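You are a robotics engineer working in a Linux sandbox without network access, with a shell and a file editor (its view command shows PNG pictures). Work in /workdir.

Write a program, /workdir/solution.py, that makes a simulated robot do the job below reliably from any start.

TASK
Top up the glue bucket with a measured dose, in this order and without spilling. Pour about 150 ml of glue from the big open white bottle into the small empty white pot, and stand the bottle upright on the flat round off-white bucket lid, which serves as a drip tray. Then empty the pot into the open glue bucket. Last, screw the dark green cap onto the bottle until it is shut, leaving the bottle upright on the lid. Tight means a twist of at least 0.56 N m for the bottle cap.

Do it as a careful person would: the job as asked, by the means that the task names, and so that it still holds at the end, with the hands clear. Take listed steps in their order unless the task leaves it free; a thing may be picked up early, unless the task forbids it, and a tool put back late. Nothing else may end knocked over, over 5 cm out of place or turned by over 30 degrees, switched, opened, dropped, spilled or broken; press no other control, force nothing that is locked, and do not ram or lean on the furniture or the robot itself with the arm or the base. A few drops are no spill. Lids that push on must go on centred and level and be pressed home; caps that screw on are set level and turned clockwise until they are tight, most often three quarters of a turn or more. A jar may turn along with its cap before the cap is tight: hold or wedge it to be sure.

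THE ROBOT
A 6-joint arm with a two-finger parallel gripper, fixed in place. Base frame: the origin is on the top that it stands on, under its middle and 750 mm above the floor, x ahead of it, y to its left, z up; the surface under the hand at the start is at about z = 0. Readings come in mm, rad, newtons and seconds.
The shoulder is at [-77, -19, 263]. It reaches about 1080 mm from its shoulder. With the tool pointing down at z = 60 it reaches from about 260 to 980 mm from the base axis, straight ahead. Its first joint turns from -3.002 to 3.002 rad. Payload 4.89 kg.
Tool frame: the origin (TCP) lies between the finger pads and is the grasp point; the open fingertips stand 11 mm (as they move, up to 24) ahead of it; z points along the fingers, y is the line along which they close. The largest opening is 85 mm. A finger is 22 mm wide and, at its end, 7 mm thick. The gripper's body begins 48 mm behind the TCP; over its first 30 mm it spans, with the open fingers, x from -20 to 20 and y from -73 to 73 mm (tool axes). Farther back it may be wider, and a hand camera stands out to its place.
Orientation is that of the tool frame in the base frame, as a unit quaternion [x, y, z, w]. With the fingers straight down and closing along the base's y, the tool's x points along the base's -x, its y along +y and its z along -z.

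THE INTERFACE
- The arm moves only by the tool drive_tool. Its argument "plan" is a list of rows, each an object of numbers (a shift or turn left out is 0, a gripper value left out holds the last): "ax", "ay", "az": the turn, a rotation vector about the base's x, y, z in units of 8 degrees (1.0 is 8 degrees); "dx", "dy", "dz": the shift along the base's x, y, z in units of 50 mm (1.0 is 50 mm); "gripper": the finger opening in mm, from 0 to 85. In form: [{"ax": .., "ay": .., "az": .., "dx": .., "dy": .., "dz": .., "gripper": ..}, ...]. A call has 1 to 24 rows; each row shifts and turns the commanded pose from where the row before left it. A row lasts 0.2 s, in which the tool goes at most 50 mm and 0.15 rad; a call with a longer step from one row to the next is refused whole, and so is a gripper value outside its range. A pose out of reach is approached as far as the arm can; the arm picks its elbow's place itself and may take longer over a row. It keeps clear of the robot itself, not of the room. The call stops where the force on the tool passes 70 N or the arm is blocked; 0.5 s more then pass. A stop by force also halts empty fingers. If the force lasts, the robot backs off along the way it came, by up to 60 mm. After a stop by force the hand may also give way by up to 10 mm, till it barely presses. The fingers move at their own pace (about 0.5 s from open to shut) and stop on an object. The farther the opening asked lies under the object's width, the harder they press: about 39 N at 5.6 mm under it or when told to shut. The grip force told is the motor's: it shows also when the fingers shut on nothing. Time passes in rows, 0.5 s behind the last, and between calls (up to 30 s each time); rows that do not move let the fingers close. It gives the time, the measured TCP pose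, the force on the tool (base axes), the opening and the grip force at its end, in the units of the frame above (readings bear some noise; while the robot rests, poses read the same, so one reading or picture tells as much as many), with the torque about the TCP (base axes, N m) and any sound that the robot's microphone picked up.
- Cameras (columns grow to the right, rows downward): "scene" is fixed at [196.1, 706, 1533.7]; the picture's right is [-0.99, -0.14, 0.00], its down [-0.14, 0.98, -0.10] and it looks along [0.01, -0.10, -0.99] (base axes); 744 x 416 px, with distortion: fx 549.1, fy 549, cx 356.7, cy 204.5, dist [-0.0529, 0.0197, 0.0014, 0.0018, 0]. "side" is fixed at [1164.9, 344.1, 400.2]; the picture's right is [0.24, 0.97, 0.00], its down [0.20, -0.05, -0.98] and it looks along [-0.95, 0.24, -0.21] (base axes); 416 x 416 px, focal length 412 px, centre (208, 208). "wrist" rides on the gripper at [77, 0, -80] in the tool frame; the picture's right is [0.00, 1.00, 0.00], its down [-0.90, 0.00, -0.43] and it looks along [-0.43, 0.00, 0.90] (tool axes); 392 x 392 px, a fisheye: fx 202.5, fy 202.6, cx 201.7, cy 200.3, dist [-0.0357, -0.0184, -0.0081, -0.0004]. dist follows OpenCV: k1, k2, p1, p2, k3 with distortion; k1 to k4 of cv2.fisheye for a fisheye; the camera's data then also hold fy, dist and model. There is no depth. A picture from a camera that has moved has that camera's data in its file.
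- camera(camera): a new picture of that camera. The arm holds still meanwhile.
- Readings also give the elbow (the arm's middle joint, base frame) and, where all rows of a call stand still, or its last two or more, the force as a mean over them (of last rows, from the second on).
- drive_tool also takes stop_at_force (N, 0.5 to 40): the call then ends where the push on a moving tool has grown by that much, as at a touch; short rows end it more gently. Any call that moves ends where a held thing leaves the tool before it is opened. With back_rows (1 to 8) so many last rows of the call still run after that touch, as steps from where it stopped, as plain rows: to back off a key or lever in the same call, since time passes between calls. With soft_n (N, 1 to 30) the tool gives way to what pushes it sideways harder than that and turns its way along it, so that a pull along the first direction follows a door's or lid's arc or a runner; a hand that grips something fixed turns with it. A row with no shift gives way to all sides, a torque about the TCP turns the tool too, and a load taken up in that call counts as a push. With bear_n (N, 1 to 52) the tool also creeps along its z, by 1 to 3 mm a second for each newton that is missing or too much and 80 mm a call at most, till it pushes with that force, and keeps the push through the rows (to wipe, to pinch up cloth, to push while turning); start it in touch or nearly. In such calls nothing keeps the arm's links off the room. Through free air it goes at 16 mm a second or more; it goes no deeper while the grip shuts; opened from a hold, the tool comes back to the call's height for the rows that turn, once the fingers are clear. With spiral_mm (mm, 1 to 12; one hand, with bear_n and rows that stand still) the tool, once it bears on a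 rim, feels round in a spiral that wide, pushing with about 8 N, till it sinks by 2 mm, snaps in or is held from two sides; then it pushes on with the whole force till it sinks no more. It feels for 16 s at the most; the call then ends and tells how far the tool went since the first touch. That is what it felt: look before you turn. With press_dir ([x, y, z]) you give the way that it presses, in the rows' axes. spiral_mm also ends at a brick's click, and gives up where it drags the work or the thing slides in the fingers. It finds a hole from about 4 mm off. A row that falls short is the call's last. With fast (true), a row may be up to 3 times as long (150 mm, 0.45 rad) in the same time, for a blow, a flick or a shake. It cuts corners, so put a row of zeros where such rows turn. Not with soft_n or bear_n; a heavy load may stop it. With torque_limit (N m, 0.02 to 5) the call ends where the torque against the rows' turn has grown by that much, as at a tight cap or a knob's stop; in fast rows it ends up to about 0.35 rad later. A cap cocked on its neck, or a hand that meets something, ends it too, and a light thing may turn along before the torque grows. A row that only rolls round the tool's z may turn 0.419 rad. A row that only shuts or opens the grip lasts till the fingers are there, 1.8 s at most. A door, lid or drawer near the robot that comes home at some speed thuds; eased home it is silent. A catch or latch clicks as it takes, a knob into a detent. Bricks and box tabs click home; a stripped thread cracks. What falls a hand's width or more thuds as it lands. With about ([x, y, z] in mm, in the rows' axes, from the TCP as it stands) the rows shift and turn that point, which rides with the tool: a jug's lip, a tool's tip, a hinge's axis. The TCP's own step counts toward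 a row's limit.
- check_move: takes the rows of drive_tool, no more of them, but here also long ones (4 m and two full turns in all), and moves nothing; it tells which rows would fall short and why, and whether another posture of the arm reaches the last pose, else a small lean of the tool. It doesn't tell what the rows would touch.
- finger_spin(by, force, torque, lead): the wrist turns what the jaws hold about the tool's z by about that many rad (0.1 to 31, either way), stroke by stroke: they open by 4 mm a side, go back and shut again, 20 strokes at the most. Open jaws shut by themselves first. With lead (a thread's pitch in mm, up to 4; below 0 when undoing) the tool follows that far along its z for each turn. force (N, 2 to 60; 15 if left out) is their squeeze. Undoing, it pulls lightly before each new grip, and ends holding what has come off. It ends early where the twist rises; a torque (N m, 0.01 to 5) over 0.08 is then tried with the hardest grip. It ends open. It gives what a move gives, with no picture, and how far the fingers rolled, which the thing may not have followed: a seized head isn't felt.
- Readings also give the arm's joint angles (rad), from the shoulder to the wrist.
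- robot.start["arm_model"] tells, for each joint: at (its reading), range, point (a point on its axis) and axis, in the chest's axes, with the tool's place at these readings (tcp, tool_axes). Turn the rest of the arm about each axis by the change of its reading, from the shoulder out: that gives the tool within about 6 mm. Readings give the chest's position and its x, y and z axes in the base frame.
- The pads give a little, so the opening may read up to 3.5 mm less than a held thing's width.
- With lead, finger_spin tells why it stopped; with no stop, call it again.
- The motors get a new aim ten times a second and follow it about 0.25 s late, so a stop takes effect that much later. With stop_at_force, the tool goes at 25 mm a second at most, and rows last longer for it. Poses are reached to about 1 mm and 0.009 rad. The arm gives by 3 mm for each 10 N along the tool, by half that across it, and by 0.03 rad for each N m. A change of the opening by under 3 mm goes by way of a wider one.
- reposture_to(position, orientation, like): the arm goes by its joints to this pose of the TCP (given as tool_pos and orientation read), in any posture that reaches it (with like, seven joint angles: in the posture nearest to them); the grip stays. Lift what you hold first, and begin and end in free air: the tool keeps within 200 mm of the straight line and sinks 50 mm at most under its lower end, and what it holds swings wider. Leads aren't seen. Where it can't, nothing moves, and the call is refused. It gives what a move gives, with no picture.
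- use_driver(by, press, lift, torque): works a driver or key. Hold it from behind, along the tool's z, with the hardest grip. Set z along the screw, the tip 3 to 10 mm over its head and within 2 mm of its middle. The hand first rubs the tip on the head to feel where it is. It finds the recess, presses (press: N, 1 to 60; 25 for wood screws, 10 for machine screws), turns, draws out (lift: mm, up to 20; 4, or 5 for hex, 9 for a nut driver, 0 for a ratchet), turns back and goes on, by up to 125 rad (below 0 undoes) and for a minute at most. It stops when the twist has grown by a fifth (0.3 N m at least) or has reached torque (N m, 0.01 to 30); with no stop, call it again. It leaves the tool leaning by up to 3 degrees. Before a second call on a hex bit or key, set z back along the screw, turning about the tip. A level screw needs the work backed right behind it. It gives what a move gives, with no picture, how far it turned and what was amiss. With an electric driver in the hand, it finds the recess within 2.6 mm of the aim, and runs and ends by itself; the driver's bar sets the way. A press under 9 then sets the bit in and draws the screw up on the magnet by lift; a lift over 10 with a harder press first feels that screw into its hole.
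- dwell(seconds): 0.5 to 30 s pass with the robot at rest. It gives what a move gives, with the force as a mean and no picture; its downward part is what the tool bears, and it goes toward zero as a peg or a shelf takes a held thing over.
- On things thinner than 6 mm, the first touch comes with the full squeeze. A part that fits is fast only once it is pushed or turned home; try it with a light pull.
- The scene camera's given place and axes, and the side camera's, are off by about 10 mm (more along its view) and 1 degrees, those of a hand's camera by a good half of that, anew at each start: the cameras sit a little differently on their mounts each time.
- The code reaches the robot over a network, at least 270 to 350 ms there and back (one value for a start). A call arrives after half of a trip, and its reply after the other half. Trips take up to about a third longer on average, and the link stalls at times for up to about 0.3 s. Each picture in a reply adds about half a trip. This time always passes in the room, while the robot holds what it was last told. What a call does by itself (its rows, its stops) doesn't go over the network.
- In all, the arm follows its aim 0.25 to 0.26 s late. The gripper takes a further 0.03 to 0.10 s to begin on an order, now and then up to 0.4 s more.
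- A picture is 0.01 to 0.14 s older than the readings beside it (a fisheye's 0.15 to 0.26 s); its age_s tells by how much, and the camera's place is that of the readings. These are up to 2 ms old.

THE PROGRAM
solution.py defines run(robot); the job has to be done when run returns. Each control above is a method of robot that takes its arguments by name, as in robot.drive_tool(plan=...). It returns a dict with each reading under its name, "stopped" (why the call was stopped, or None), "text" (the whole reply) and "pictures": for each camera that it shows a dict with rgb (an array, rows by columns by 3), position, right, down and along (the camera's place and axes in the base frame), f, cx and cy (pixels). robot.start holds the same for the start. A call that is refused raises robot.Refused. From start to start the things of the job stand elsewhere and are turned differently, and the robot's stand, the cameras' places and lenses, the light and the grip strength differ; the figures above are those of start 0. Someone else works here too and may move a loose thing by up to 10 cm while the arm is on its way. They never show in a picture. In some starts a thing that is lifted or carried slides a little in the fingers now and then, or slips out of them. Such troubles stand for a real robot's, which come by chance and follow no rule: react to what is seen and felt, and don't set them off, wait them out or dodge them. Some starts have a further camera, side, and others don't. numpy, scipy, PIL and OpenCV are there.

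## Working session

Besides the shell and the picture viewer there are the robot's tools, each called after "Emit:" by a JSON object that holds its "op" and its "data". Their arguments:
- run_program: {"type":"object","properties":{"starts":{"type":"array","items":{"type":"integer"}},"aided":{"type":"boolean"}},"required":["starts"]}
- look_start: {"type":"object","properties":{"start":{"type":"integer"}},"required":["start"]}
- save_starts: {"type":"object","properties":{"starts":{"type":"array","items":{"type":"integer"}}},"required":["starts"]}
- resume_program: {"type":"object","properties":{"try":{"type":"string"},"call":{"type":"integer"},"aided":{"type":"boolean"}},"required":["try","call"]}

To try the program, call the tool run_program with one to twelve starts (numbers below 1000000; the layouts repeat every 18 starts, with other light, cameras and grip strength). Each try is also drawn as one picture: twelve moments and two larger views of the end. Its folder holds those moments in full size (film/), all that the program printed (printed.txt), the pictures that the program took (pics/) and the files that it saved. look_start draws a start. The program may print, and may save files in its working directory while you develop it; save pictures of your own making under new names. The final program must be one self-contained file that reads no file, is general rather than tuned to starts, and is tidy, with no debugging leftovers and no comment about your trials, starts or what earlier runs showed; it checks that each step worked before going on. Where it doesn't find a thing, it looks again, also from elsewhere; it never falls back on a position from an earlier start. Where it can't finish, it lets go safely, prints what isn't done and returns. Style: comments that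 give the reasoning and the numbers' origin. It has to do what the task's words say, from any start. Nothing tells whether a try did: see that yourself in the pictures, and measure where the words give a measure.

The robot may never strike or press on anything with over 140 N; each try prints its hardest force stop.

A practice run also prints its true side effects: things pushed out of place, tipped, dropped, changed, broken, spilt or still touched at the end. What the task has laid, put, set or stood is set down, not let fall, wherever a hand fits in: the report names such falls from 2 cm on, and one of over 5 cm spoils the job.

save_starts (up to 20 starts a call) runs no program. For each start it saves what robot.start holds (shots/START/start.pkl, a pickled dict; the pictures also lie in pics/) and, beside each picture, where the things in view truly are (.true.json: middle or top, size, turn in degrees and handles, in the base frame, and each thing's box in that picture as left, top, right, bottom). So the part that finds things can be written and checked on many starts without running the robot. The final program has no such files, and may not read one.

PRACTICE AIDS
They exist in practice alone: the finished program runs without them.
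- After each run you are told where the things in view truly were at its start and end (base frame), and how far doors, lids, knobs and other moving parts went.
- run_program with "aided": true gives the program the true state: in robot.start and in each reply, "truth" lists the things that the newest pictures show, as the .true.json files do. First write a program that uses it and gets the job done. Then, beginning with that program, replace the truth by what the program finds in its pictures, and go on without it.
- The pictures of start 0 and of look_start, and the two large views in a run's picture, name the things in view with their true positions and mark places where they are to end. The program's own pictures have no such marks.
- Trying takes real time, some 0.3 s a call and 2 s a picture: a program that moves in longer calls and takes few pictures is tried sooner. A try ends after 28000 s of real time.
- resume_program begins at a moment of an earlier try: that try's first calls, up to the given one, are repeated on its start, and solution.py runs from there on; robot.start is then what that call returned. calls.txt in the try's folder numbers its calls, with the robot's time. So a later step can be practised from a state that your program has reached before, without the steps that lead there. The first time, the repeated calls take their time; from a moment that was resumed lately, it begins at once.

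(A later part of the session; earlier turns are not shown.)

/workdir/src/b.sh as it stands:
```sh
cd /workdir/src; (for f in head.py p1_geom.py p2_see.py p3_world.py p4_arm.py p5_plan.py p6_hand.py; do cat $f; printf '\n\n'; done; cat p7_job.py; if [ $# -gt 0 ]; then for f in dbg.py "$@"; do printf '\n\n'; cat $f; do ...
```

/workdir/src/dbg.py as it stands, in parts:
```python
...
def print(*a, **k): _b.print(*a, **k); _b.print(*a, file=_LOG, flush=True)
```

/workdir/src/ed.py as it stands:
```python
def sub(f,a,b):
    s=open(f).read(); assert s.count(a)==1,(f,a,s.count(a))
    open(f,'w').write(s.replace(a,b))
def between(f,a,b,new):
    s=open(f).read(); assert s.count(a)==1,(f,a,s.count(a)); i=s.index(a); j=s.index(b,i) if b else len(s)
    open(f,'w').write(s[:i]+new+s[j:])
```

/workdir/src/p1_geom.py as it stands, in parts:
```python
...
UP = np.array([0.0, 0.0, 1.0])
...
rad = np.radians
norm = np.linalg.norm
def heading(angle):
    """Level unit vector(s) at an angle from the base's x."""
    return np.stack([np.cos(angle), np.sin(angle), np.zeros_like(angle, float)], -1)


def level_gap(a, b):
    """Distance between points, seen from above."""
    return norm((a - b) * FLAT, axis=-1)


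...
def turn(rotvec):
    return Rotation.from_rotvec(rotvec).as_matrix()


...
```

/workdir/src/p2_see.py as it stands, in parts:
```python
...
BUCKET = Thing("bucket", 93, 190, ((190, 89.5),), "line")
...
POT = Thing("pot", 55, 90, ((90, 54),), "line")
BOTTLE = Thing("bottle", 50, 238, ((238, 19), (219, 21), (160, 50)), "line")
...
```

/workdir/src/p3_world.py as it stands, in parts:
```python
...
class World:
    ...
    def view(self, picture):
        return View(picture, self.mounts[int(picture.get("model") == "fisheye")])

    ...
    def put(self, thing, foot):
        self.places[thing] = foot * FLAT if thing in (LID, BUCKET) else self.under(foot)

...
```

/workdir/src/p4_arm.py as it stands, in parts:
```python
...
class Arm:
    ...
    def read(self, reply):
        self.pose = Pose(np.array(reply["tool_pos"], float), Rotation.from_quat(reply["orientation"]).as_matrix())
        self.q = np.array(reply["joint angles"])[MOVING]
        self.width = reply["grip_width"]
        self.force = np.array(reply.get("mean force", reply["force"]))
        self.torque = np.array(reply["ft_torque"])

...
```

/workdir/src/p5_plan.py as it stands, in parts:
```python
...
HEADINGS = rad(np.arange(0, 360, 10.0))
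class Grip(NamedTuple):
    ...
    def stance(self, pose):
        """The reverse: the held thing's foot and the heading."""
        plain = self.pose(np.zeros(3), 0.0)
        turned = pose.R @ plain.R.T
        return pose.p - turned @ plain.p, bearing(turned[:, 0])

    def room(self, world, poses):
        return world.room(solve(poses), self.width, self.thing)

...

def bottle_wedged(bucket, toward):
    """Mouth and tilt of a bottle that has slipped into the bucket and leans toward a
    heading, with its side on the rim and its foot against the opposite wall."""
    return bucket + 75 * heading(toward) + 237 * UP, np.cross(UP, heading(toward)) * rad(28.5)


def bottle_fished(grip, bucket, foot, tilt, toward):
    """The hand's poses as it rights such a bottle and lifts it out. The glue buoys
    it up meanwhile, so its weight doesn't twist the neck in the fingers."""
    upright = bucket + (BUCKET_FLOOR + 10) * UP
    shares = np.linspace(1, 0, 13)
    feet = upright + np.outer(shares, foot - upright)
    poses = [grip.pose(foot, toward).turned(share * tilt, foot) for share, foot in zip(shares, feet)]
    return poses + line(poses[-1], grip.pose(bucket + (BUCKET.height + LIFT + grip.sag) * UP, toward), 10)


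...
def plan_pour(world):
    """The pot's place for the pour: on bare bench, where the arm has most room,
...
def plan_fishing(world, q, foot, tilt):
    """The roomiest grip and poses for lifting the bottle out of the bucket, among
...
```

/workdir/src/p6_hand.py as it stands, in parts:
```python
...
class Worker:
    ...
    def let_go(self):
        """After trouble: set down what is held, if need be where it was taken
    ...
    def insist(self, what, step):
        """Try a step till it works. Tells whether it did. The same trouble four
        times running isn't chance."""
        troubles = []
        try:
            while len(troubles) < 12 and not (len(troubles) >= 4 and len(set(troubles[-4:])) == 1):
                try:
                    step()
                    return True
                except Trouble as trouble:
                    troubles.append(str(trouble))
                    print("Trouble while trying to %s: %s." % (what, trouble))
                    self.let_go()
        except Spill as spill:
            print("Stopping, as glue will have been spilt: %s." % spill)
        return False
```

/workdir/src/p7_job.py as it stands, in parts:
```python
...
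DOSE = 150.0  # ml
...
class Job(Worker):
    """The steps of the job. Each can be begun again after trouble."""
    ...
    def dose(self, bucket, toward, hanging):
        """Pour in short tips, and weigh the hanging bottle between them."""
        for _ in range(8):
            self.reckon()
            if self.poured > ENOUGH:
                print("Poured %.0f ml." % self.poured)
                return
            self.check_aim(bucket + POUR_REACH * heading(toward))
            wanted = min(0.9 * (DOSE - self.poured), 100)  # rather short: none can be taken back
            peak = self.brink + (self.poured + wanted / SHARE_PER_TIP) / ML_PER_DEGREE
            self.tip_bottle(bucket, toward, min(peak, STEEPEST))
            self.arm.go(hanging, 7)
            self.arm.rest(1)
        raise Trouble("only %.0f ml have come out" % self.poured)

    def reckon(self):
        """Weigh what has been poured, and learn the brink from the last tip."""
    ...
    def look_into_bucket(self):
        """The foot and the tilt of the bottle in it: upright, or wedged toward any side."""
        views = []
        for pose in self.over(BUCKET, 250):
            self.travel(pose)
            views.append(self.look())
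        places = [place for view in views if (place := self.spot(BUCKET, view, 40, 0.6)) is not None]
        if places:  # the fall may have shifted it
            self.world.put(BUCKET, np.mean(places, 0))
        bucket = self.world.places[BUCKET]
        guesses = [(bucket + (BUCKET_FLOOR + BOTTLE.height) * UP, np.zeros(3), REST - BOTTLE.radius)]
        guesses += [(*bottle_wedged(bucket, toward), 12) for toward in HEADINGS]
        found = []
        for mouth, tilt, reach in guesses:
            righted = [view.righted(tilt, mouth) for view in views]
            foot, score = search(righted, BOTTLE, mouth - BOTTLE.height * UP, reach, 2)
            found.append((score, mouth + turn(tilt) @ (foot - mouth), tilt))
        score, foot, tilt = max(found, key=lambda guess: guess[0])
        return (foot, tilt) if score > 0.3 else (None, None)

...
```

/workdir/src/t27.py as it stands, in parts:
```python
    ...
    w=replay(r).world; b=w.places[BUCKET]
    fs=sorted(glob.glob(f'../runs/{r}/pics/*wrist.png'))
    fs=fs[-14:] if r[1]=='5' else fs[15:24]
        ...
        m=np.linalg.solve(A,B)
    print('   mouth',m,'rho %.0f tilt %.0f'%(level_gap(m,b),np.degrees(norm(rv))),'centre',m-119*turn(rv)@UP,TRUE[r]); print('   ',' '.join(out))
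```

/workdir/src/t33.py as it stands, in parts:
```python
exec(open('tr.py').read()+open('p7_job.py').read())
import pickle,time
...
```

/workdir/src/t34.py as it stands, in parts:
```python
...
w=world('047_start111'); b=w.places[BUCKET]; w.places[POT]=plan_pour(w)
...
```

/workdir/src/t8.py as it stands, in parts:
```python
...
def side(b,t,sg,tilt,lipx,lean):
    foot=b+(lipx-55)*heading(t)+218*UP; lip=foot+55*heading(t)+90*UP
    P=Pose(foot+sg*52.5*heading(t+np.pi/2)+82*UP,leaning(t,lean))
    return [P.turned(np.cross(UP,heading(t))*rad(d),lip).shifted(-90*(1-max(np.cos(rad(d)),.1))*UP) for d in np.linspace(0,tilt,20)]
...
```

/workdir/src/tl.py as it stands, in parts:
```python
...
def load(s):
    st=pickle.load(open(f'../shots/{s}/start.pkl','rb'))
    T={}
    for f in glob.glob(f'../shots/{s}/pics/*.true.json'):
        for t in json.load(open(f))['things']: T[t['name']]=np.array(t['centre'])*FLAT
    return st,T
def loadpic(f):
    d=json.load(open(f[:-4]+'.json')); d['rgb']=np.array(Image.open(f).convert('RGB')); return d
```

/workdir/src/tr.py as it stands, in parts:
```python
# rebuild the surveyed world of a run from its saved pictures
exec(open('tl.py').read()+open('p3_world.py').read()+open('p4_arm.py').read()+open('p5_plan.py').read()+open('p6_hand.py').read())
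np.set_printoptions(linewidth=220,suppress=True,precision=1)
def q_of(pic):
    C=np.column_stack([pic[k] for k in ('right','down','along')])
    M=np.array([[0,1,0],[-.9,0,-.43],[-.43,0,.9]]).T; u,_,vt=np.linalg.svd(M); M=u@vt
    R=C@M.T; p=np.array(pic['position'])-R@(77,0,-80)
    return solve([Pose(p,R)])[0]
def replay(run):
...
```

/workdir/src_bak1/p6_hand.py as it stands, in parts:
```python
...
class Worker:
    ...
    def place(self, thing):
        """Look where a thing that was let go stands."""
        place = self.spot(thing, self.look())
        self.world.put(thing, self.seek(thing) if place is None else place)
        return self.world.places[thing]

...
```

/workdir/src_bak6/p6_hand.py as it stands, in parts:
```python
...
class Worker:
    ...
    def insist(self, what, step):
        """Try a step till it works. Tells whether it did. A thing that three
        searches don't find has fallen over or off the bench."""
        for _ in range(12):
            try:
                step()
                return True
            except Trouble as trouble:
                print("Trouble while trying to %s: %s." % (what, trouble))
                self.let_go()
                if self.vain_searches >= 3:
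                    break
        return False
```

View /workdir/runs/052_start1/film.png

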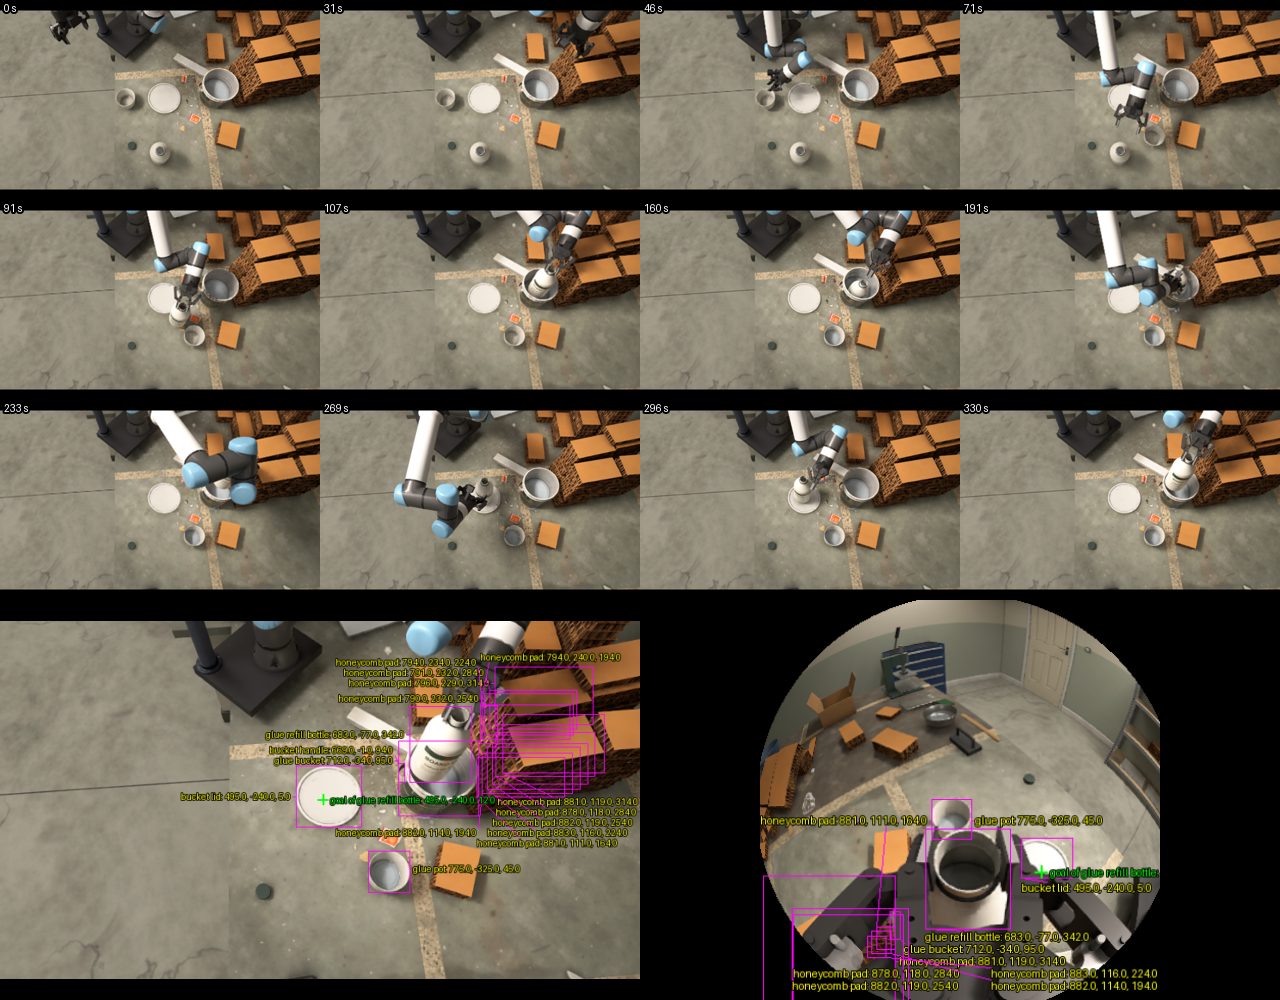

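```bash
cd /workdir/src; cat > /tmp/x.py <<'E'
from ed import *
between('p5_plan.py','''def bottle_wedged(''','''def bottle_fished(''','''def bottle_wedged(bucket, toward):
    """Mouths and tilts of a bottle that has slipped into the bucket and leans toward
    a heading. Its foot is against the opposite wall; on the rim lies either its
    shoulder or, if it has jammed on the way down, its side."""
    return [(bucket + out * heading(toward) + up * UP, np.cross(UP, heading(toward)) * rad(degrees))
            for out, up, degrees in ((75, 237, 28.5), (120, 283, 48))]


''')
sub('p5_plan.py','''    """The hand's poses as it rights such a bottle and lifts it out. The glue buoys
    it up meanwhile, so its weight doesn't twist the neck in the fingers."""''','''    """The hand's poses as it rights such a bottle and lifts it out. The rim and then
    the glue bear it meanwhile, so its weight doesn't twist the neck in the fingers."""''')
sub('p7_job.py','''        guesses += [(*bottle_wedged(bucket, toward), 12) for toward in HEADINGS]''','''        guesses += [(mouth, tilt, 12) for toward in HEADINGS for mouth, tilt in bottle_wedged(bucket, toward)]''')
sub('p7_job.py','''        for _ in range(8):
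            self.reckon()''','''        # Each grip sets the bottle a little differently, so the first tip is sure only to a third.
        for share in [2 / 3] + [0.9] * 7:
            self.reckon()''')
sub('p7_job.py','''            wanted = min(0.9 * (DOSE - self.poured), 100)  # rather short: none can be taken back''','''            wanted = min(share * (DOSE - self.poured), 100)  # rather short: none can be taken back''')
E
PYTHONPATH=. python /tmp/x.py; cat > t36.py <<'E'
exec(open('tr.py').read()+open('p7_job.py').read())
import sys,time
_s=search; S=[]
for r in sys.argv[1:]:
    search=_s; w=replay(r).world
    def search(*a,**k):
        x=_s(*a,**k)
        if a[1] is BOTTLE: S.append(x[1])
        return x
    V=[]
    for f in sorted(glob.glob(f'../runs/{r}/pics/*wrist.png'))[10:]:
        p=loadpic(f)
        for k in ('position','right','down','along'): p[k]=np.array(p[k])
        V.append(w.view(p))
    ks=[k for k in range(len(V)-1) if all(512<v.place[2]<528 and level_gap(v.place,w.places[BUCKET])<160 for v in V[k:k+2])]
    top=V[ks[0]:ks[0]+2]; w.places[POT]=plan_pour(w)
    j=Job.__new__(Job); j.world=w; j.over=lambda *a:[0,1]; j.travel=lambda *a:None; j.look=lambda:top.pop(0); S.clear(); t0=time.time()
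    foot,tilt=j.look_into_bucket(); b=w.places[BUCKET]; m=foot+turn(tilt)@UP*238
    print(r,'centre',(foot+m)/2,'tilt %.0f'%np.degrees(norm(tilt)),'%.1fs'%(time.time()-t0),'up %.2f low %.2f high %.2f'%(S[0],max(S[1::2]),max(S[2::2])))
    w.put(BOTTLE,m)
    try: g,P=plan_fishing(w,q_of(V[ks[0]+1].picture),foot,tilt); print('   ',np.degrees(g.lean),np.degrees(g.stance(P[-1])[1]),g.room(w,P))
    except Trouble as e: print('   ',e)
E
python t36.py 052_start7 051_start3 051_start112 051_start7 & python t36.py 052_start14 052_start2 052_start12 052_start1; wait; grep -n "INJECTED\|INTO" ../runs/052_start7/log.txt | head -3; sed -n 55,72p ../runs/052_start7/calls.txt
```

```text
052_start7 centre [272.3 269.3 135.5] tilt 29 2.6s up 0.22 low 0.37 high 0.27
    59.99999999999999 -140.00000000000003 26.63417137511101
051_start3 centre [267.9 332.9 137.3] tilt 29 2.4s up 0.25 low 0.33 high 0.26
    59.99999999999999 -109.99999999999999 28.011871370813267
052_start14 centre [288.2 282.4 130.2] tilt 28 2.4s up 0.41 low 0.51 high 0.21
    59.99999999999999 -130.0 23.940262117406853
052_start2 centre [246.3 323.8 131.4] tilt 29 2.4s up 0.37 low 0.45 high 0.21
    59.99999999999999 -140.00000000000003 19.353673130426188
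052_start12 centre [341.5 319.  131.6] tilt 29 2.7s up 0.34 low 0.41 high 0.20
    59.99999999999999 -50.00000000000001 16.857305172868166
64:Trouble while trying to pour 150 ml into the pot: INJECTED.
74:# INTO [223.12 240.87  30.93] [-0.25  0.43  0.  ] centre [272.3  269.26 135.51] T[229.0, 257.0, 205.0] y118.0 t49
91:# INTO [222.72 241.07  30.93] [-0.25  0.43  0.  ] centre [271.9  269.47 135.51] T[229.0, 257.0, 205.0] y118.0 t49
55 108.6 s camera
56 115.2 s drive_tool
57 117.1 s drive_tool
58 121.4 s drive_tool
59 122.4 s drive_tool
60 123.5 s drive_tool
61 154.3 s dwell
62 154.6 s camera
63 156.2 s drive_tool
64 159.5 s drive_tool
65 165.1 s drive_tool
66 170.3 s drive_tool
67 171.5 s drive_tool
68 173.3 s drive_tool
69 173.6 s camera
70 174.1 s camera
71 175.5 s drive_tool
72 177.1 s drive_toolTraceback (most recent call last):
  File "/workdir/src/t36.py", line 16, in <module>
    top=V[ks[0]:ks[0]+2]; w.places[POT]=plan_pour(w)
          ~~^^^
IndexError: list index out of range
Traceback (most recent call last):
  File "/workdir/src/t36.py", line 16, in <module>
    top=V[ks[0]:ks[0]+2]; w.places[POT]=plan_pour(w)
          ~~^^^
IndexError: list index out of range
```

```bash
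cd /workdir/src; ls ../runs/052_start7/pics/*wrist.png | sed -n 12,20p; python - <<'E'
import cv2,glob,json,numpy as np
ims=[]
for r in ('052_start7','051_start3'):
    fs=[f for f in sorted(glob.glob(f'../runs/{r}/pics/*wrist.png'))[10:] if 512<json.load(open(f[:-4]+'.json'))['position'][2]<528][:2]
    ims+=[cv2.imread(f) for f in fs]; print(fs)
cv2.imwrite('/tmp/m.png',np.hstack(ims))
E
```

```text
../runs/052_start7/pics/047_wrist.png
../runs/052_start7/pics/050_wrist.png
../runs/052_start7/pics/053_wrist.png
../runs/052_start7/pics/067_wrist.png
../runs/052_start7/pics/078_wrist.png
../runs/052_start7/pics/086_wrist.png
../runs/052_start7/pics/093_wrist.png
../runs/052_start7/pics/096_wrist.png
../runs/052_start7/pics/103_wrist.png
['../runs/052_start7/pics/093_wrist.png', '../runs/052_start7/pics/096_wrist.png']
['../runs/051_start3/pics/089_wrist.png', '../runs/051_start3/pics/093_wrist.png']
```

View /tmp/m.png

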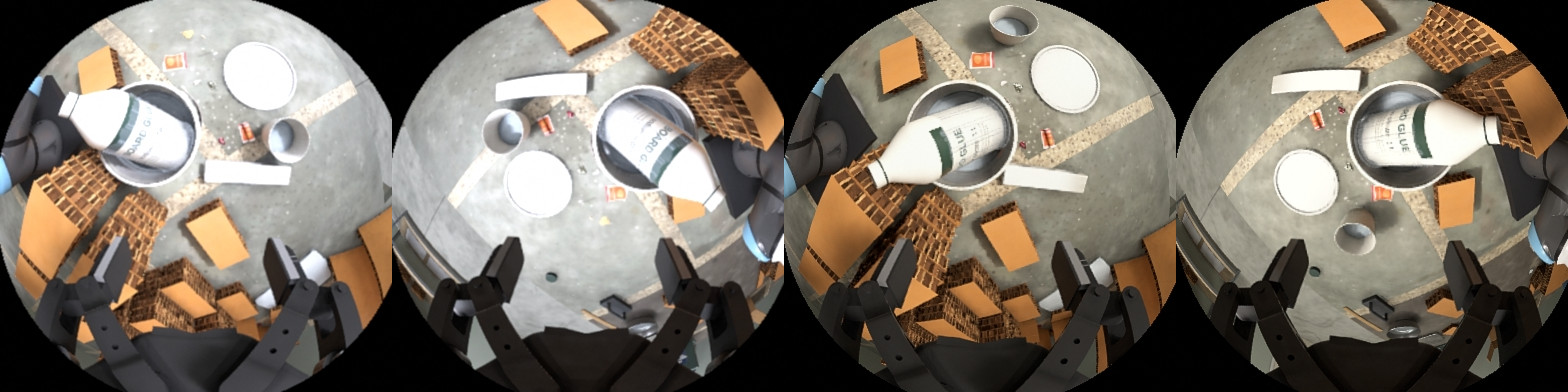

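```bash
cd /workdir/src; cat > /tmp/x.py <<'E'
from ed import *
between('p5_plan.py','''def bottle_wedged(''','''def bottle_fished(''','''def bottle_wedged(bucket, toward):
    """Mouth and tilt of a bottle that has slipped into the bucket and leans toward a
    heading, with its shoulder on the rim and its foot against the opposite wall."""
    return bucket + 75 * heading(toward) + 237 * UP, np.cross(UP, heading(toward)) * rad(28.5)


''')
sub('p5_plan.py','''    """The hand's poses as it rights such a bottle and lifts it out. The rim and then
    the glue bear it meanwhile, so its weight doesn't twist the neck in the fingers."""''','''    """The hand's poses as it rights such a bottle and lifts it out. The glue buoys
    it up meanwhile, so its weight doesn't twist the neck in the fingers."""''')
sub('p7_job.py','''        guesses += [(mouth, tilt, 12) for toward in HEADINGS for mouth, tilt in bottle_wedged(bucket, toward)]''','''        guesses += [(*bottle_wedged(bucket, toward), 12) for toward in HEADINGS]''')
between('p6_hand.py','''            while len(troubles) < 12''','''        except Spill''','''            for _ in range(12):
                try:
                    step()
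                    return True
                except Trouble as trouble:
                    print("Trouble while trying to %s: %s." % (what, trouble))
                    troubles.append(str(trouble))
                self.let_go()
                if troubles[-4:] == troubles[-1:] * 4:
                    break
''')
sub('xd.py',"> 1700","> 2300")
E
PYTHONPATH=. python /tmp/x.py; bash b.sh xd.py
```

```text
(no output)
```

Emit:
{"op": "run_program", "data": {"starts": [120,121,122,123,124,125,133,126,127,128,129,130]}}

```text
start 120: the program ran to its end; ended at 261 s after 137 calls; force stops 0; side effects: none; picture: runs/053_start120/film.png
truly, at the start (base frame, mm): glue refill bottle middle [285.0, 874.0, 119.0], turned -144.0 degrees; glue pot middle [696.0, 762.0, 45.0], turned 168.0 degrees; bucket lid middle [330.0, 620.0, 5.0], turned -180.0 degrees; glue bucket middle [319.0, 323.0, 95.0], turned -172.0 degrees
truly, at the end (base frame, mm): glue refill bottle middle [285.0, 874.0, 119.0], turned -144.0 degrees; glue pot middle [696.0, 762.0, 45.0], turned 168.0 degrees; bucket lid middle [330.0, 620.0, 5.0], turned -180.0 degrees; glue bucket middle [319.0, 323.0, 95.0], turned -172.0 degrees
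Looking for the lid from elsewhere.
Looking for the lid from elsewhere.
Looking for the lid from elsewhere.
Looking for the lid from elsewhere.
Trouble while trying to find the things: no free way for the hand.
Looking for the lid from elsewhere.
Looking for the lid from elsewhere.
Looking for the lid from elsewhere.
Looking for the lid from elsewhere.
Trouble while trying to find the things: no free way for the hand.
Looking for the lid from elsewhere.
Looking for the lid from elsewhere.
Looking for the lid from elsewhere.
Looking for the lid from elsewhere.
Trouble while trying to find the things: no free way for the hand.
Looking for the lid from elsewhere.
Looking for the lid from elsewhere.
Looking for the lid from elsewhere.
Looking for the lid from elsewhere.
Trouble while trying to find the things: no free way for the hand.
Not done: find the things; pour 150 ml into the pot; stand the bottle on the lid; empty the pot into the bucket; screw the cap on tight.

start 121: the program ran to its end; ended at 516 s after 204 calls; force stops 0; side effects: none; picture: runs/053_start121/film.png
truly, at the start (base frame, mm): glue refill bottle middle [209.0, 824.0, 119.0], turned -132.0 degrees; glue pot middle [604.0, 793.0, 45.0], turned -31.0 degrees; bucket lid middle [398.0, 642.0, 5.0], turned -88.0 degrees; glue bucket middle [269.0, 323.0, 95.0], turned -172.0 degrees
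truly, at the end (base frame, mm): glue refill bottle middle [405.0, 646.0, 128.0], turned -167.0 degrees; glue pot middle [128.0, 556.0, 47.0], turned -18.0 degrees; bucket lid middle [399.0, 643.0, 4.0], turned -89.0 degrees; glue bucket middle [269.0, 323.0, 95.0], turned -172.0 degrees; bottle cap middle [405.0, 645.0, 243.0], turned -88.0 degrees; empty sachet middle [402.0, 482.0, 5.0], its own corners [[380.0, 501.0, 0.0], [373.0, 475.0, 1.0], [421.0, 458.0, 4.0], [431.0, 491.0, 0.0]], 76% lying open; bucket handle middle [322.0, 331.0, 94.0], turned to -135.0 degrees (shut -135.0, open 135.0); foam strip middle [494.0, 426.0, 14.0]; foil scrap middle [246.0, 485.0, 3.0], turned 180.0 degrees; wrapper scrap middle [386.0, 414.0, 3.0], turned 180.0 degrees
truly, parts that move: bucket handle turns from -135 (shut) to 135 (open) degrees: -135 at the start, -135 to -135 on the way, -135 at the end
Poured 151 ml.
Tightened the cap with 0.65 N m.
Done.

start 122: the program ran to its end; ended at 537 s after 235 calls; force stops 0; side effects: none; picture: runs/053_start122/film.png
truly, at the start (base frame, mm): glue refill bottle middle [37.0, 650.0, 119.0], turned 162.0 degrees; glue pot middle [593.0, 655.0, 45.0], turned 19.0 degrees; bucket lid middle [238.0, 732.0, 5.0], turned -97.0 degrees; glue bucket middle [269.0, 273.0, 95.0], turned -172.0 degrees
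truly, at the end (base frame, mm): glue refill bottle middle [248.0, 738.0, 128.0], turned 101.0 degrees; glue pot middle [383.0, 538.0, 45.0], turned -9.0 degrees; bucket lid middle [240.0, 734.0, 4.0], turned -99.0 degrees; glue bucket middle [269.0, 273.0, 95.0], turned -172.0 degrees; bottle cap middle [248.0, 738.0, 243.0], turned -107.0 degrees
truly, parts that move: bucket handle turns from -135 (shut) to 135 (open) degrees: -135 at the start, -135 to -135 on the way, -135 at the end
Poured 155 ml.
Trouble while trying to screw the cap on tight: a fingertip is sliding off the cap.
Tightened the cap with 0.65 N m.
Done.

start 123: the program ran to its end; ended at 482 s after 202 calls; force stops 0; side effects: none; picture: runs/053_start123/film.png
truly, at the start (base frame, mm): glue refill bottle middle [72.0, 680.0, 119.0], turned -10.0 degrees; glue pot middle [473.0, 742.0, 45.0], turned -159.0 degrees; bucket lid middle [280.0, 620.0, 5.0], turned -180.0 degrees; glue bucket middle [269.0, 323.0, 95.0], turned -172.0 degrees; honeycomb pad middle [261.0, 93.0, 314.0], turned -83.0 degrees; honeycomb pad middle [262.0, 96.0, 284.0], turned -84.0 degrees
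truly, at the end (base frame, mm): glue refill bottle middle [280.0, 624.0, 128.0], turned -72.0 degrees; glue pot middle [13.0, 473.0, 45.0], turned 80.0 degrees; bucket lid middle [280.0, 621.0, 4.0], turned 179.0 degrees; glue bucket middle [269.0, 323.0, 95.0], turned -172.0 degrees; bottle cap middle [280.0, 624.0, 243.0], turned -106.0 degrees; foil scrap middle [246.0, 485.0, 3.0], turned -180.0 degrees; bucket handle middle [322.0, 330.0, 94.0], turned to -135.0 degrees (shut -135.0, open 135.0); paper scrap middle [218.0, 458.0, 2.0], turned 180.0 degrees; empty sachet middle [402.0, 482.0, 5.0], its own corners [[380.0, 501.0, 0.0], [372.0, 476.0, 1.0], [421.0, 458.0, 4.0], [431.0, 492.0, 0.0]], 76% lying open; paper scrap middle [83.0, 531.0, 2.0], turned -180.0 degrees; empty sachet middle [134.0, 448.0, 4.0], its own corners [[170.0, 462.0, 0.0], [130.0, 487.0, 3.0], [106.0, 440.0, 1.0], [139.0, 409.0, 0.0]], 95% lying open; wrapper scrap middle [385.0, 414.0, 3.0], turned 180.0 degrees
truly, parts that move: bucket handle turns from -135 (shut) to 135 (open) degrees: -135 at the start, -135 to -135 on the way, -135 at the end
Poured 148 ml.
Tightened the cap with 0.62 N m.
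Done.

start 124: the program ran to its end; ended at 485 s after 202 calls; force stops 0; side effects: none; picture: runs/053_start124/film.png
truly, at the start (base frame, mm): glue refill bottle middle [707.0, 140.0, 119.0], turned 18.0 degrees; glue pot middle [559.0, -57.0, 45.0], turned 105.0 degrees; bucket lid middle [520.0, 180.0, 5.0], turned 0.0 degrees; glue bucket middle [531.0, 477.0, 95.0], turned 8.0 degrees; bucket handle middle [478.0, 470.0, 94.0], turned to -135.0 degrees (shut -135.0, open 135.0); honeycomb pad middle [539.0, 707.0, 314.0], turned 97.0 degrees; honeycomb pad middle [538.0, 704.0, 284.0], turned 96.0 degrees; honeycomb pad middle [401.0, 725.0, 314.0], turned 100.0 degrees
truly, at the end (base frame, mm): glue refill bottle middle [523.0, 180.0, 128.0], turned 5.0 degrees; glue pot middle [782.0, 330.0, 45.0], turned 65.0 degrees; bucket lid middle [521.0, 181.0, 4.0], turned -1.0 degrees; glue bucket middle [531.0, 477.0, 95.0], turned 8.0 degrees; bottle cap middle [523.0, 180.0, 243.0], turned 27.0 degrees; foil scrap middle [554.0, 315.0, 3.0], turned 0.0 degrees; bucket handle middle [478.0, 469.0, 94.0], turned to -135.0 degrees (shut -135.0, open 135.0); empty sachet middle [398.0, 318.0, 5.0], its own corners [[420.0, 299.0, 0.0], [428.0, 324.0, 1.0], [379.0, 342.0, 4.0], [369.0, 308.0, 0.0]], 76% lying open; paper scrap middle [582.0, 342.0, 2.0], turned 0.0 degrees; paper scrap middle [717.0, 269.0, 2.0], turned 0.0 degrees; empty sachet middle [666.0, 352.0, 4.0], its own corners [[630.0, 338.0, 0.0], [670.0, 313.0, 3.0], [694.0, 360.0, 1.0], [661.0, 391.0, 0.0]], 95% lying open; wrapper scrap middle [415.0, 386.0, 3.0], turned 0.0 degrees
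truly, parts that move: bucket handle turns from -135 (shut) to 135 (open) degrees: -135 at the start, -135 to -135 on the way, -135 at the end
Poured 154 ml.
Tightened the cap with 0.63 N m.
Done.

start 125: the program ran to its end; ended at 517 s after 222 calls; force stops 0; side effects: none; picture: runs/053_start125/film.png
truly, at the start (base frame, mm): glue refill bottle middle [158.0, 854.0, 119.0], turned 121.0 degrees; glue pot middle [507.0, 867.0, 45.0], turned -77.0 degrees; bucket lid middle [251.0, 619.0, 5.0], turned -172.0 degrees; glue bucket middle [269.0, 323.0, 95.0], turned -172.0 degrees; honeycomb pad middle [261.0, 93.0, 314.0], turned -83.0 degrees; honeycomb pad middle [262.0, 96.0, 284.0], turned -84.0 degrees; honeycomb pad middle [399.0, 75.0, 314.0], turned -80.0 degrees; honeycomb pad middle [404.0, 77.0, 284.0], turned -80.0 degrees; honeycomb pad middle [260.0, 93.0, 254.0], turned -82.0 degrees; honeycomb pad middle [405.0, 77.0, 254.0], turned -80.0 degrees; honeycomb pad middle [257.0, 94.0, 224.0], turned -83.0 degrees; honeycomb pad middle [403.0, 73.0, 224.0], turned -79.0 degrees; honeycomb pad middle [256.0, 96.0, 194.0], turned -83.0 degrees
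truly, at the end (base frame, mm): glue refill bottle middle [250.0, 618.0, 128.0], turned 133.0 degrees; glue pot middle [92.0, 536.0, 49.0], turned -104.0 degrees; bucket lid middle [252.0, 619.0, 4.0], turned -173.0 degrees; glue bucket middle [269.0, 323.0, 95.0], turned -172.0 degrees; bottle cap middle [250.0, 618.0, 243.0], turned -101.0 degrees; foil scrap middle [246.0, 485.0, 3.0], turned 180.0 degrees; bucket handle middle [322.0, 330.0, 94.0], turned to -135.0 degrees (shut -135.0, open 135.0); empty sachet middle [402.0, 482.0, 5.0], its own corners [[380.0, 501.0, 0.0], [373.0, 475.0, 1.0], [421.0, 458.0, 4.0], [431.0, 491.0, 0.0]], 76% lying open; empty sachet middle [134.0, 448.0, 4.0], its own corners [[171.0, 462.0, 0.0], [130.0, 487.0, 3.0], [105.0, 440.0, 0.0], [139.0, 408.0, 0.0]], 96% lying open; wrapper scrap middle [386.0, 414.0, 3.0], turned 180.0 degrees
truly, parts that move: bucket handle turns from -135 (shut) to 135 (open) degrees: -135 at the start, -135 to -135 on the way, -135 at the end
Trouble while trying to pour 150 ml into the pot: stopped in row 12: the held thing left the tool; the commanded pose is now the measured one.
Poured 168 ml.
Tightened the cap with 0.59 N m.
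Done.

start 133: the program ran to its end; ended at 299 s after 96 calls; force stops 0; side effects: spilled 29 ml or g; pad b was pushed out of place; glue bottle is still touched; something was spilt; picture: runs/053_start133/film.png
truly, at the start (base frame, mm): glue refill bottle middle [103.0, 824.0, 119.0], turned 173.0 degrees; glue pot middle [553.0, 797.0, 45.0], turned -97.0 degrees; bucket lid middle [291.0, 562.0, 5.0], turned 0.0 degrees; glue bucket middle [269.0, 273.0, 95.0], turned -172.0 degrees
truly, at the end (base frame, mm): glue refill bottle middle [269.0, 261.0, 237.0], turned 125.0 degrees; glue pot middle [460.0, 496.0, 45.0], turned -151.0 degrees; bucket lid middle [291.0, 562.0, 5.0], turned 0.0 degrees; glue bucket middle [268.0, 273.0, 95.0], turned -172.0 degrees; honeycomb pad middle [314.0, 16.0, 314.0], turned -85.0 degrees; honeycomb pad middle [319.0, 15.0, 284.0], turned -86.0 degrees; bucket handle middle [321.0, 280.0, 94.0], turned to -135.0 degrees (shut -135.0, open 135.0); honeycomb pad middle [320.0, 20.0, 254.0], turned -85.0 degrees; honeycomb pad middle [317.0, 20.0, 224.0], turned -85.0 degrees; honeycomb pad middle [256.0, 48.0, 164.0], turned -84.0 degrees; honeycomb pad middle [421.0, 18.0, 314.0], turned -85.0 degrees; honeycomb pad middle [303.0, 22.0, 194.0], turned -80.0 degrees; honeycomb pad middle [426.0, 20.0, 284.0], turned -85.0 degrees; honeycomb pad middle [427.0, 21.0, 254.0], turned -85.0 degrees; honeycomb pad middle [255.0, 37.0, 135.0], turned -83.0 degrees; honeycomb pad middle [425.0, 17.0, 224.0], turned -85.0 degrees
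truly, parts that move: bucket handle turns from -135 (shut) to 135 (open) degrees: -135 at the start, -135 to -135 on the way, -135 at the end
Poured 148 ml.
Trouble while trying to stand the bottle on the lid: stopped in row 12: the held thing left the tool; the commanded pose is now the measured one.
Lifting the bottle out of the bucket.
WATCHDOG 298.3 2599.4648683071136

start 126: the program ran to its end; ended at 540 s after 211 calls; force stops 0; side effects: none; picture: runs/053_start126/film.png
truly, at the start (base frame, mm): glue refill bottle middle [284.0, 853.0, 119.0], turned 54.0 degrees; glue pot middle [618.0, 678.0, 45.0], turned -1.0 degrees; bucket lid middle [288.0, 659.0, 5.0], turned -175.0 degrees; glue bucket middle [319.0, 323.0, 95.0], turned -172.0 degrees; honeycomb pad middle [449.0, 75.0, 314.0], turned -80.0 degrees; honeycomb pad middle [454.0, 77.0, 284.0], turned -80.0 degrees; honeycomb pad middle [455.0, 77.0, 254.0], turned -80.0 degrees; honeycomb pad middle [453.0, 73.0, 224.0], turned -79.0 degrees; honeycomb pad middle [311.0, 93.0, 314.0], turned -83.0 degrees; honeycomb pad middle [312.0, 96.0, 284.0], turned -84.0 degrees; honeycomb pad middle [458.0, 69.0, 194.0], turned -80.0 degrees; honeycomb pad middle [310.0, 93.0, 254.0], turned -82.0 degrees; honeycomb pad middle [455.0, 75.0, 164.0], turned -80.0 degrees; honeycomb pad middle [507.0, -111.0, 344.0], turned -81.0 degrees; honeycomb pad middle [307.0, 94.0, 224.0], turned -83.0 degrees; honeycomb pad middle [458.0, 75.0, 135.0], turned -80.0 degrees
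truly, at the end (base frame, mm): glue refill bottle middle [293.0, 664.0, 128.0], turned 103.0 degrees; glue pot middle [133.0, 535.0, 49.0], turned -7.0 degrees; bucket lid middle [289.0, 661.0, 4.0], turned -176.0 degrees; glue bucket middle [319.0, 323.0, 95.0], turned -172.0 degrees; bottle cap middle [293.0, 664.0, 243.0], turned -105.0 degrees; foil scrap middle [296.0, 485.0, 3.0], turned -180.0 degrees; paper scrap middle [268.0, 458.0, 2.0], turned 180.0 degrees; paper scrap middle [132.0, 528.0, 2.0], turned -180.0 degrees; empty sachet middle [184.0, 448.0, 4.0], its own corners [[220.0, 462.0, 0.0], [180.0, 487.0, 3.0], [156.0, 440.0, 1.0], [189.0, 409.0, 0.0]], 95% lying open; empty sachet middle [452.0, 482.0, 5.0], its own corners [[430.0, 501.0, 0.0], [422.0, 476.0, 1.0], [471.0, 458.0, 4.0], [481.0, 492.0, 0.0]], 76% lying open; bucket handle middle [372.0, 331.0, 94.0], turned to -135.0 degrees (shut -135.0, open 135.0)
truly, parts that move: bucket handle turns from -135 (shut) to 135 (open) degrees: -135 at the start, -135 to -135 on the way, -135 at the end
Poured 165 ml.
Tightened the cap with 0.63 N m.
Done.

start 127: the program ran to its end; ended at 569 s after 228 calls; force stops 0; side effects: none; picture: runs/053_start127/film.png
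truly, at the start (base frame, mm): glue refill bottle middle [697.0, -521.0, 119.0], turned 40.0 degrees; glue pot middle [342.0, -411.0, 45.0], turned -152.0 degrees; bucket lid middle [495.0, -240.0, 5.0], turned -45.0 degrees; glue bucket middle [713.0, -38.0, 95.0], turned -37.0 degrees; bucket handle middle [670.0, -6.0, 94.0], turned to -135.0 degrees (shut -135.0, open 135.0)
truly, at the end (base frame, mm): glue refill bottle middle [496.0, -240.0, 128.0], turned -1.0 degrees; glue pot middle [781.0, -304.0, 45.0], turned -60.0 degrees; bucket lid middle [496.0, -241.0, 4.0], turned -46.0 degrees; glue bucket middle [713.0, -38.0, 95.0], turned -37.0 degrees; bottle cap middle [496.0, -240.0, 243.0], turned -27.0 degrees; foil scrap middle [615.0, -169.0, 3.0], turned -45.0 degrees; bucket handle middle [670.0, -6.0, 94.0], turned to -135.0 degrees (shut -135.0, open 135.0); empty sachet middle [506.0, -57.0, 5.0], its own corners [[509.0, -85.0, 0.0], [532.0, -73.0, 1.0], [510.0, -26.0, 4.0], [479.0, -43.0, 0.0]], 76% lying open; paper scrap middle [654.0, -169.0, 2.0], turned -45.0 degrees; wrapper scrap middle [566.0, -20.0, 3.0], turned -45.0 degrees; paper scrap middle [698.0, -317.0, 2.0], turned -45.0 degrees; empty sachet middle [720.0, -222.0, 4.0], its own corners [[684.0, -206.0, 0.0], [695.0, -252.0, 3.0], [746.0, -236.0, 1.0], [744.0, -190.0, 0.0]], 95% lying open; foam strip middle [480.0, 48.0, 14.0]
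truly, parts that move: bucket handle turns from -135 (shut) to 135 (open) degrees: -135 at the start, -135 to -135 on the way, -135 at the end
Trouble while trying to pour 150 ml into the pot: stopped in row 11: the held thing left the tool; the commanded pose is now the measured one.
Poured 159 ml.
Tightened the cap with 0.59 N m.
Done.

start 128: the program ran to its end; ended at 508 s after 209 calls; force stops 0; side effects: none; picture: runs/053_start128/film.png
truly, at the start (base frame, mm): glue refill bottle middle [137.0, 880.0, 119.0], turned 99.0 degrees; glue pot middle [390.0, 830.0, 45.0], turned -63.0 degrees; bucket lid middle [280.0, 620.0, 5.0], turned 180.0 degrees; glue bucket middle [269.0, 323.0, 95.0], turned -172.0 degrees; bucket handle middle [322.0, 330.0, 94.0], turned to -135.0 degrees (shut -135.0, open 135.0); honeycomb pad middle [261.0, 93.0, 314.0], turned -83.0 degrees
truly, at the end (base frame, mm): glue refill bottle middle [284.0, 616.0, 128.0], turned 145.0 degrees; glue pot middle [101.0, 552.0, 48.0], turned -67.0 degrees; bucket lid middle [281.0, 620.0, 4.0], turned 179.0 degrees; glue bucket middle [269.0, 323.0, 95.0], turned -172.0 degrees; bottle cap middle [284.0, 616.0, 243.0], turned -134.0 degrees; foil scrap middle [246.0, 485.0, 3.0], turned 180.0 degrees; bucket handle middle [322.0, 330.0, 94.0], turned to -135.0 degrees (shut -135.0, open 135.0); empty sachet middle [402.0, 482.0, 5.0], its own corners [[380.0, 501.0, 0.0], [373.0, 475.0, 1.0], [421.0, 458.0, 4.0], [431.0, 491.0, 0.0]], 76% lying open; empty sachet middle [134.0, 448.0, 4.0], its own corners [[171.0, 462.0, 0.0], [130.0, 487.0, 3.0], [106.0, 440.0, 1.0], [139.0, 409.0, 0.0]], 94% lying open; paper scrap middle [83.0, 529.0, 2.0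], turned -180.0 degrees; wrapper scrap middle [386.0, 414.0, 3.0], turned 180.0 degrees; foam strip middle [494.0, 426.0, 14.0]
truly, parts that move: bucket handle turns from -135 (shut) to 135 (open) degrees: -135 at the start, -135 to -135 on the way, -135 at the end
Trouble while trying to pour 150 ml into the pot: the pot isn't where it was.
Poured 171 ml.
Tightened the cap with 0.60 N m.
Done.

start 129: the program ran to its end; ended at 303 s after 114 calls; force stops 0; side effects: glue bottle tipped; spilled 151 ml or g; scrap was pushed out of place; something was spilt; picture: runs/053_start129/film.png
truly, at the start (base frame, mm): glue refill bottle middle [198.0, 786.0, 119.0], turned -180.0 degrees; glue pot middle [441.0, 861.0, 45.0], turned 7.0 degrees; bucket lid middle [280.0, 620.0, 5.0], turned -180.0 degrees; glue bucket middle [269.0, 323.0, 95.0], turned -172.0 degrees; honeycomb pad middle [399.0, 75.0, 314.0], turned -80.0 degrees; honeycomb pad middle [404.0, 77.0, 284.0], turned -80.0 degrees; honeycomb pad middle [261.0, 93.0, 314.0], turned -83.0 degrees; honeycomb pad middle [405.0, 77.0, 254.0], turned -80.0 degrees; honeycomb pad middle [262.0, 96.0, 284.0], turned -84.0 degrees; honeycomb pad middle [260.0, 93.0, 254.0], turned -82.0 degrees; honeycomb pad middle [403.0, 73.0, 224.0], turned -79.0 degrees; honeycomb pad middle [257.0, 94.0, 224.0], turned -83.0 degrees; honeycomb pad middle [408.0, 69.0, 194.0], turned -80.0 degrees; honeycomb pad middle [256.0, 96.0, 194.0], turned -83.0 degrees; honeycomb pad middle [457.0, -111.0, 344.0], turned -81.0 degrees; honeycomb pad middle [405.0, 75.0, 164.0], turned -80.0 degrees
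truly, at the end (base frame, mm): glue refill bottle middle [254.0, 614.0, 58.0], turned 179.0 degrees; glue pot middle [94.0, 559.0, 47.0], turned 138.0 degrees; bucket lid middle [294.0, 653.0, 5.0], turned -175.0 degrees; glue bucket middle [269.0, 323.0, 95.0], turned -172.0 degrees
truly, parts that move: bucket handle turns from -135 (shut) to 135 (open) degrees: -135 at the start, -135 to -135 on the way, -135 at the end
Poured 152 ml.
Trouble while trying to stand the bottle on the lid: stopped in row 17: the held thing left the tool; the commanded pose is now the measured one.
Trouble while trying to stand the bottle on the lid: the lid has been moved.
Looking for the bottle from elsewhere.
Stopping, as glue will have been spilt: the bottle isn't to be seen standing anywhere near.
Not done: stand the bottle on the lid; empty the pot into the bucket; screw the cap on tight.

start 130: the program ran to its end; ended at 788 s after 371 calls; force stops 0; side effects: none; picture: runs/053_start130/film.png
truly, at the start (base frame, mm): glue refill bottle middle [223.0, 821.0, 119.0], turned -10.0 degrees; glue pot middle [485.0, 673.0, 45.0], turned -151.0 degrees; bucket lid middle [280.0, 620.0, 5.0], turned -180.0 degrees; glue bucket middle [269.0, 323.0, 95.0], turned -172.0 degrees
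truly, at the end (base frame, mm): glue refill bottle middle [283.0, 625.0, 128.0], turned -164.0 degrees; glue pot middle [111.0, 557.0, 48.0], turned -143.0 degrees; bucket lid middle [281.0, 622.0, 4.0], turned 179.0 degrees; glue bucket middle [268.0, 323.0, 95.0], turned -172.0 degrees; bottle cap middle [283.0, 625.0, 243.0], turned -128.0 degrees; foil scrap middle [246.0, 485.0, 3.0], turned -180.0 degrees; bucket handle middle [321.0, 331.0, 94.0], turned to -135.0 degrees (shut -135.0, open 135.0); empty sachet middle [402.0, 482.0, 5.0], its own corners [[380.0, 501.0, 0.0], [372.0, 476.0, 1.0], [421.0, 458.0, 4.0], [431.0, 492.0, 0.0]], 76% lying open; paper scrap middle [83.0, 531.0, 2.0], turned 180.0 degrees; empty sachet middle [135.0, 448.0, 4.0], its own corners [[172.0, 461.0, 0.0], [130.0, 487.0, 1.0], [104.0, 441.0, 1.0], [140.0, 408.0, 0.0]], 97% lying open; wrapper scrap middle [385.0, 414.0, 3.0], turned 180.0 degrees
truly, parts that move: bucket handle turns from -135 (shut) to 135 (open) degrees: -135 at the start, -135 to -135 on the way, -135 at the end
Trouble while trying to pour 150 ml into the pot: the pot isn't where it was.
Trouble while trying to pour 150 ml into the pot: stopped in row 4: the held thing left the tool; the commanded pose is now the measured one.
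Lifting the bottle out of the bucket.
Trouble while trying to pour 150 ml into the pot: the bottle has slipped.
Trouble while trying to pour 150 ml into the pot: stopped in row 6: the held thing left the tool; the commanded pose is now the measured one.
Poured 151 ml.
Trouble while trying to stand the bottle on the lid: stopped in row 9: the held thing left the tool; the commanded pose is now the measured one.
Trouble while trying to screw the cap on tight: stopped in row 13: the held thing left the tool; the commanded pose is now the measured one.
Tightened the cap with 0.63 N m.
Done.
```

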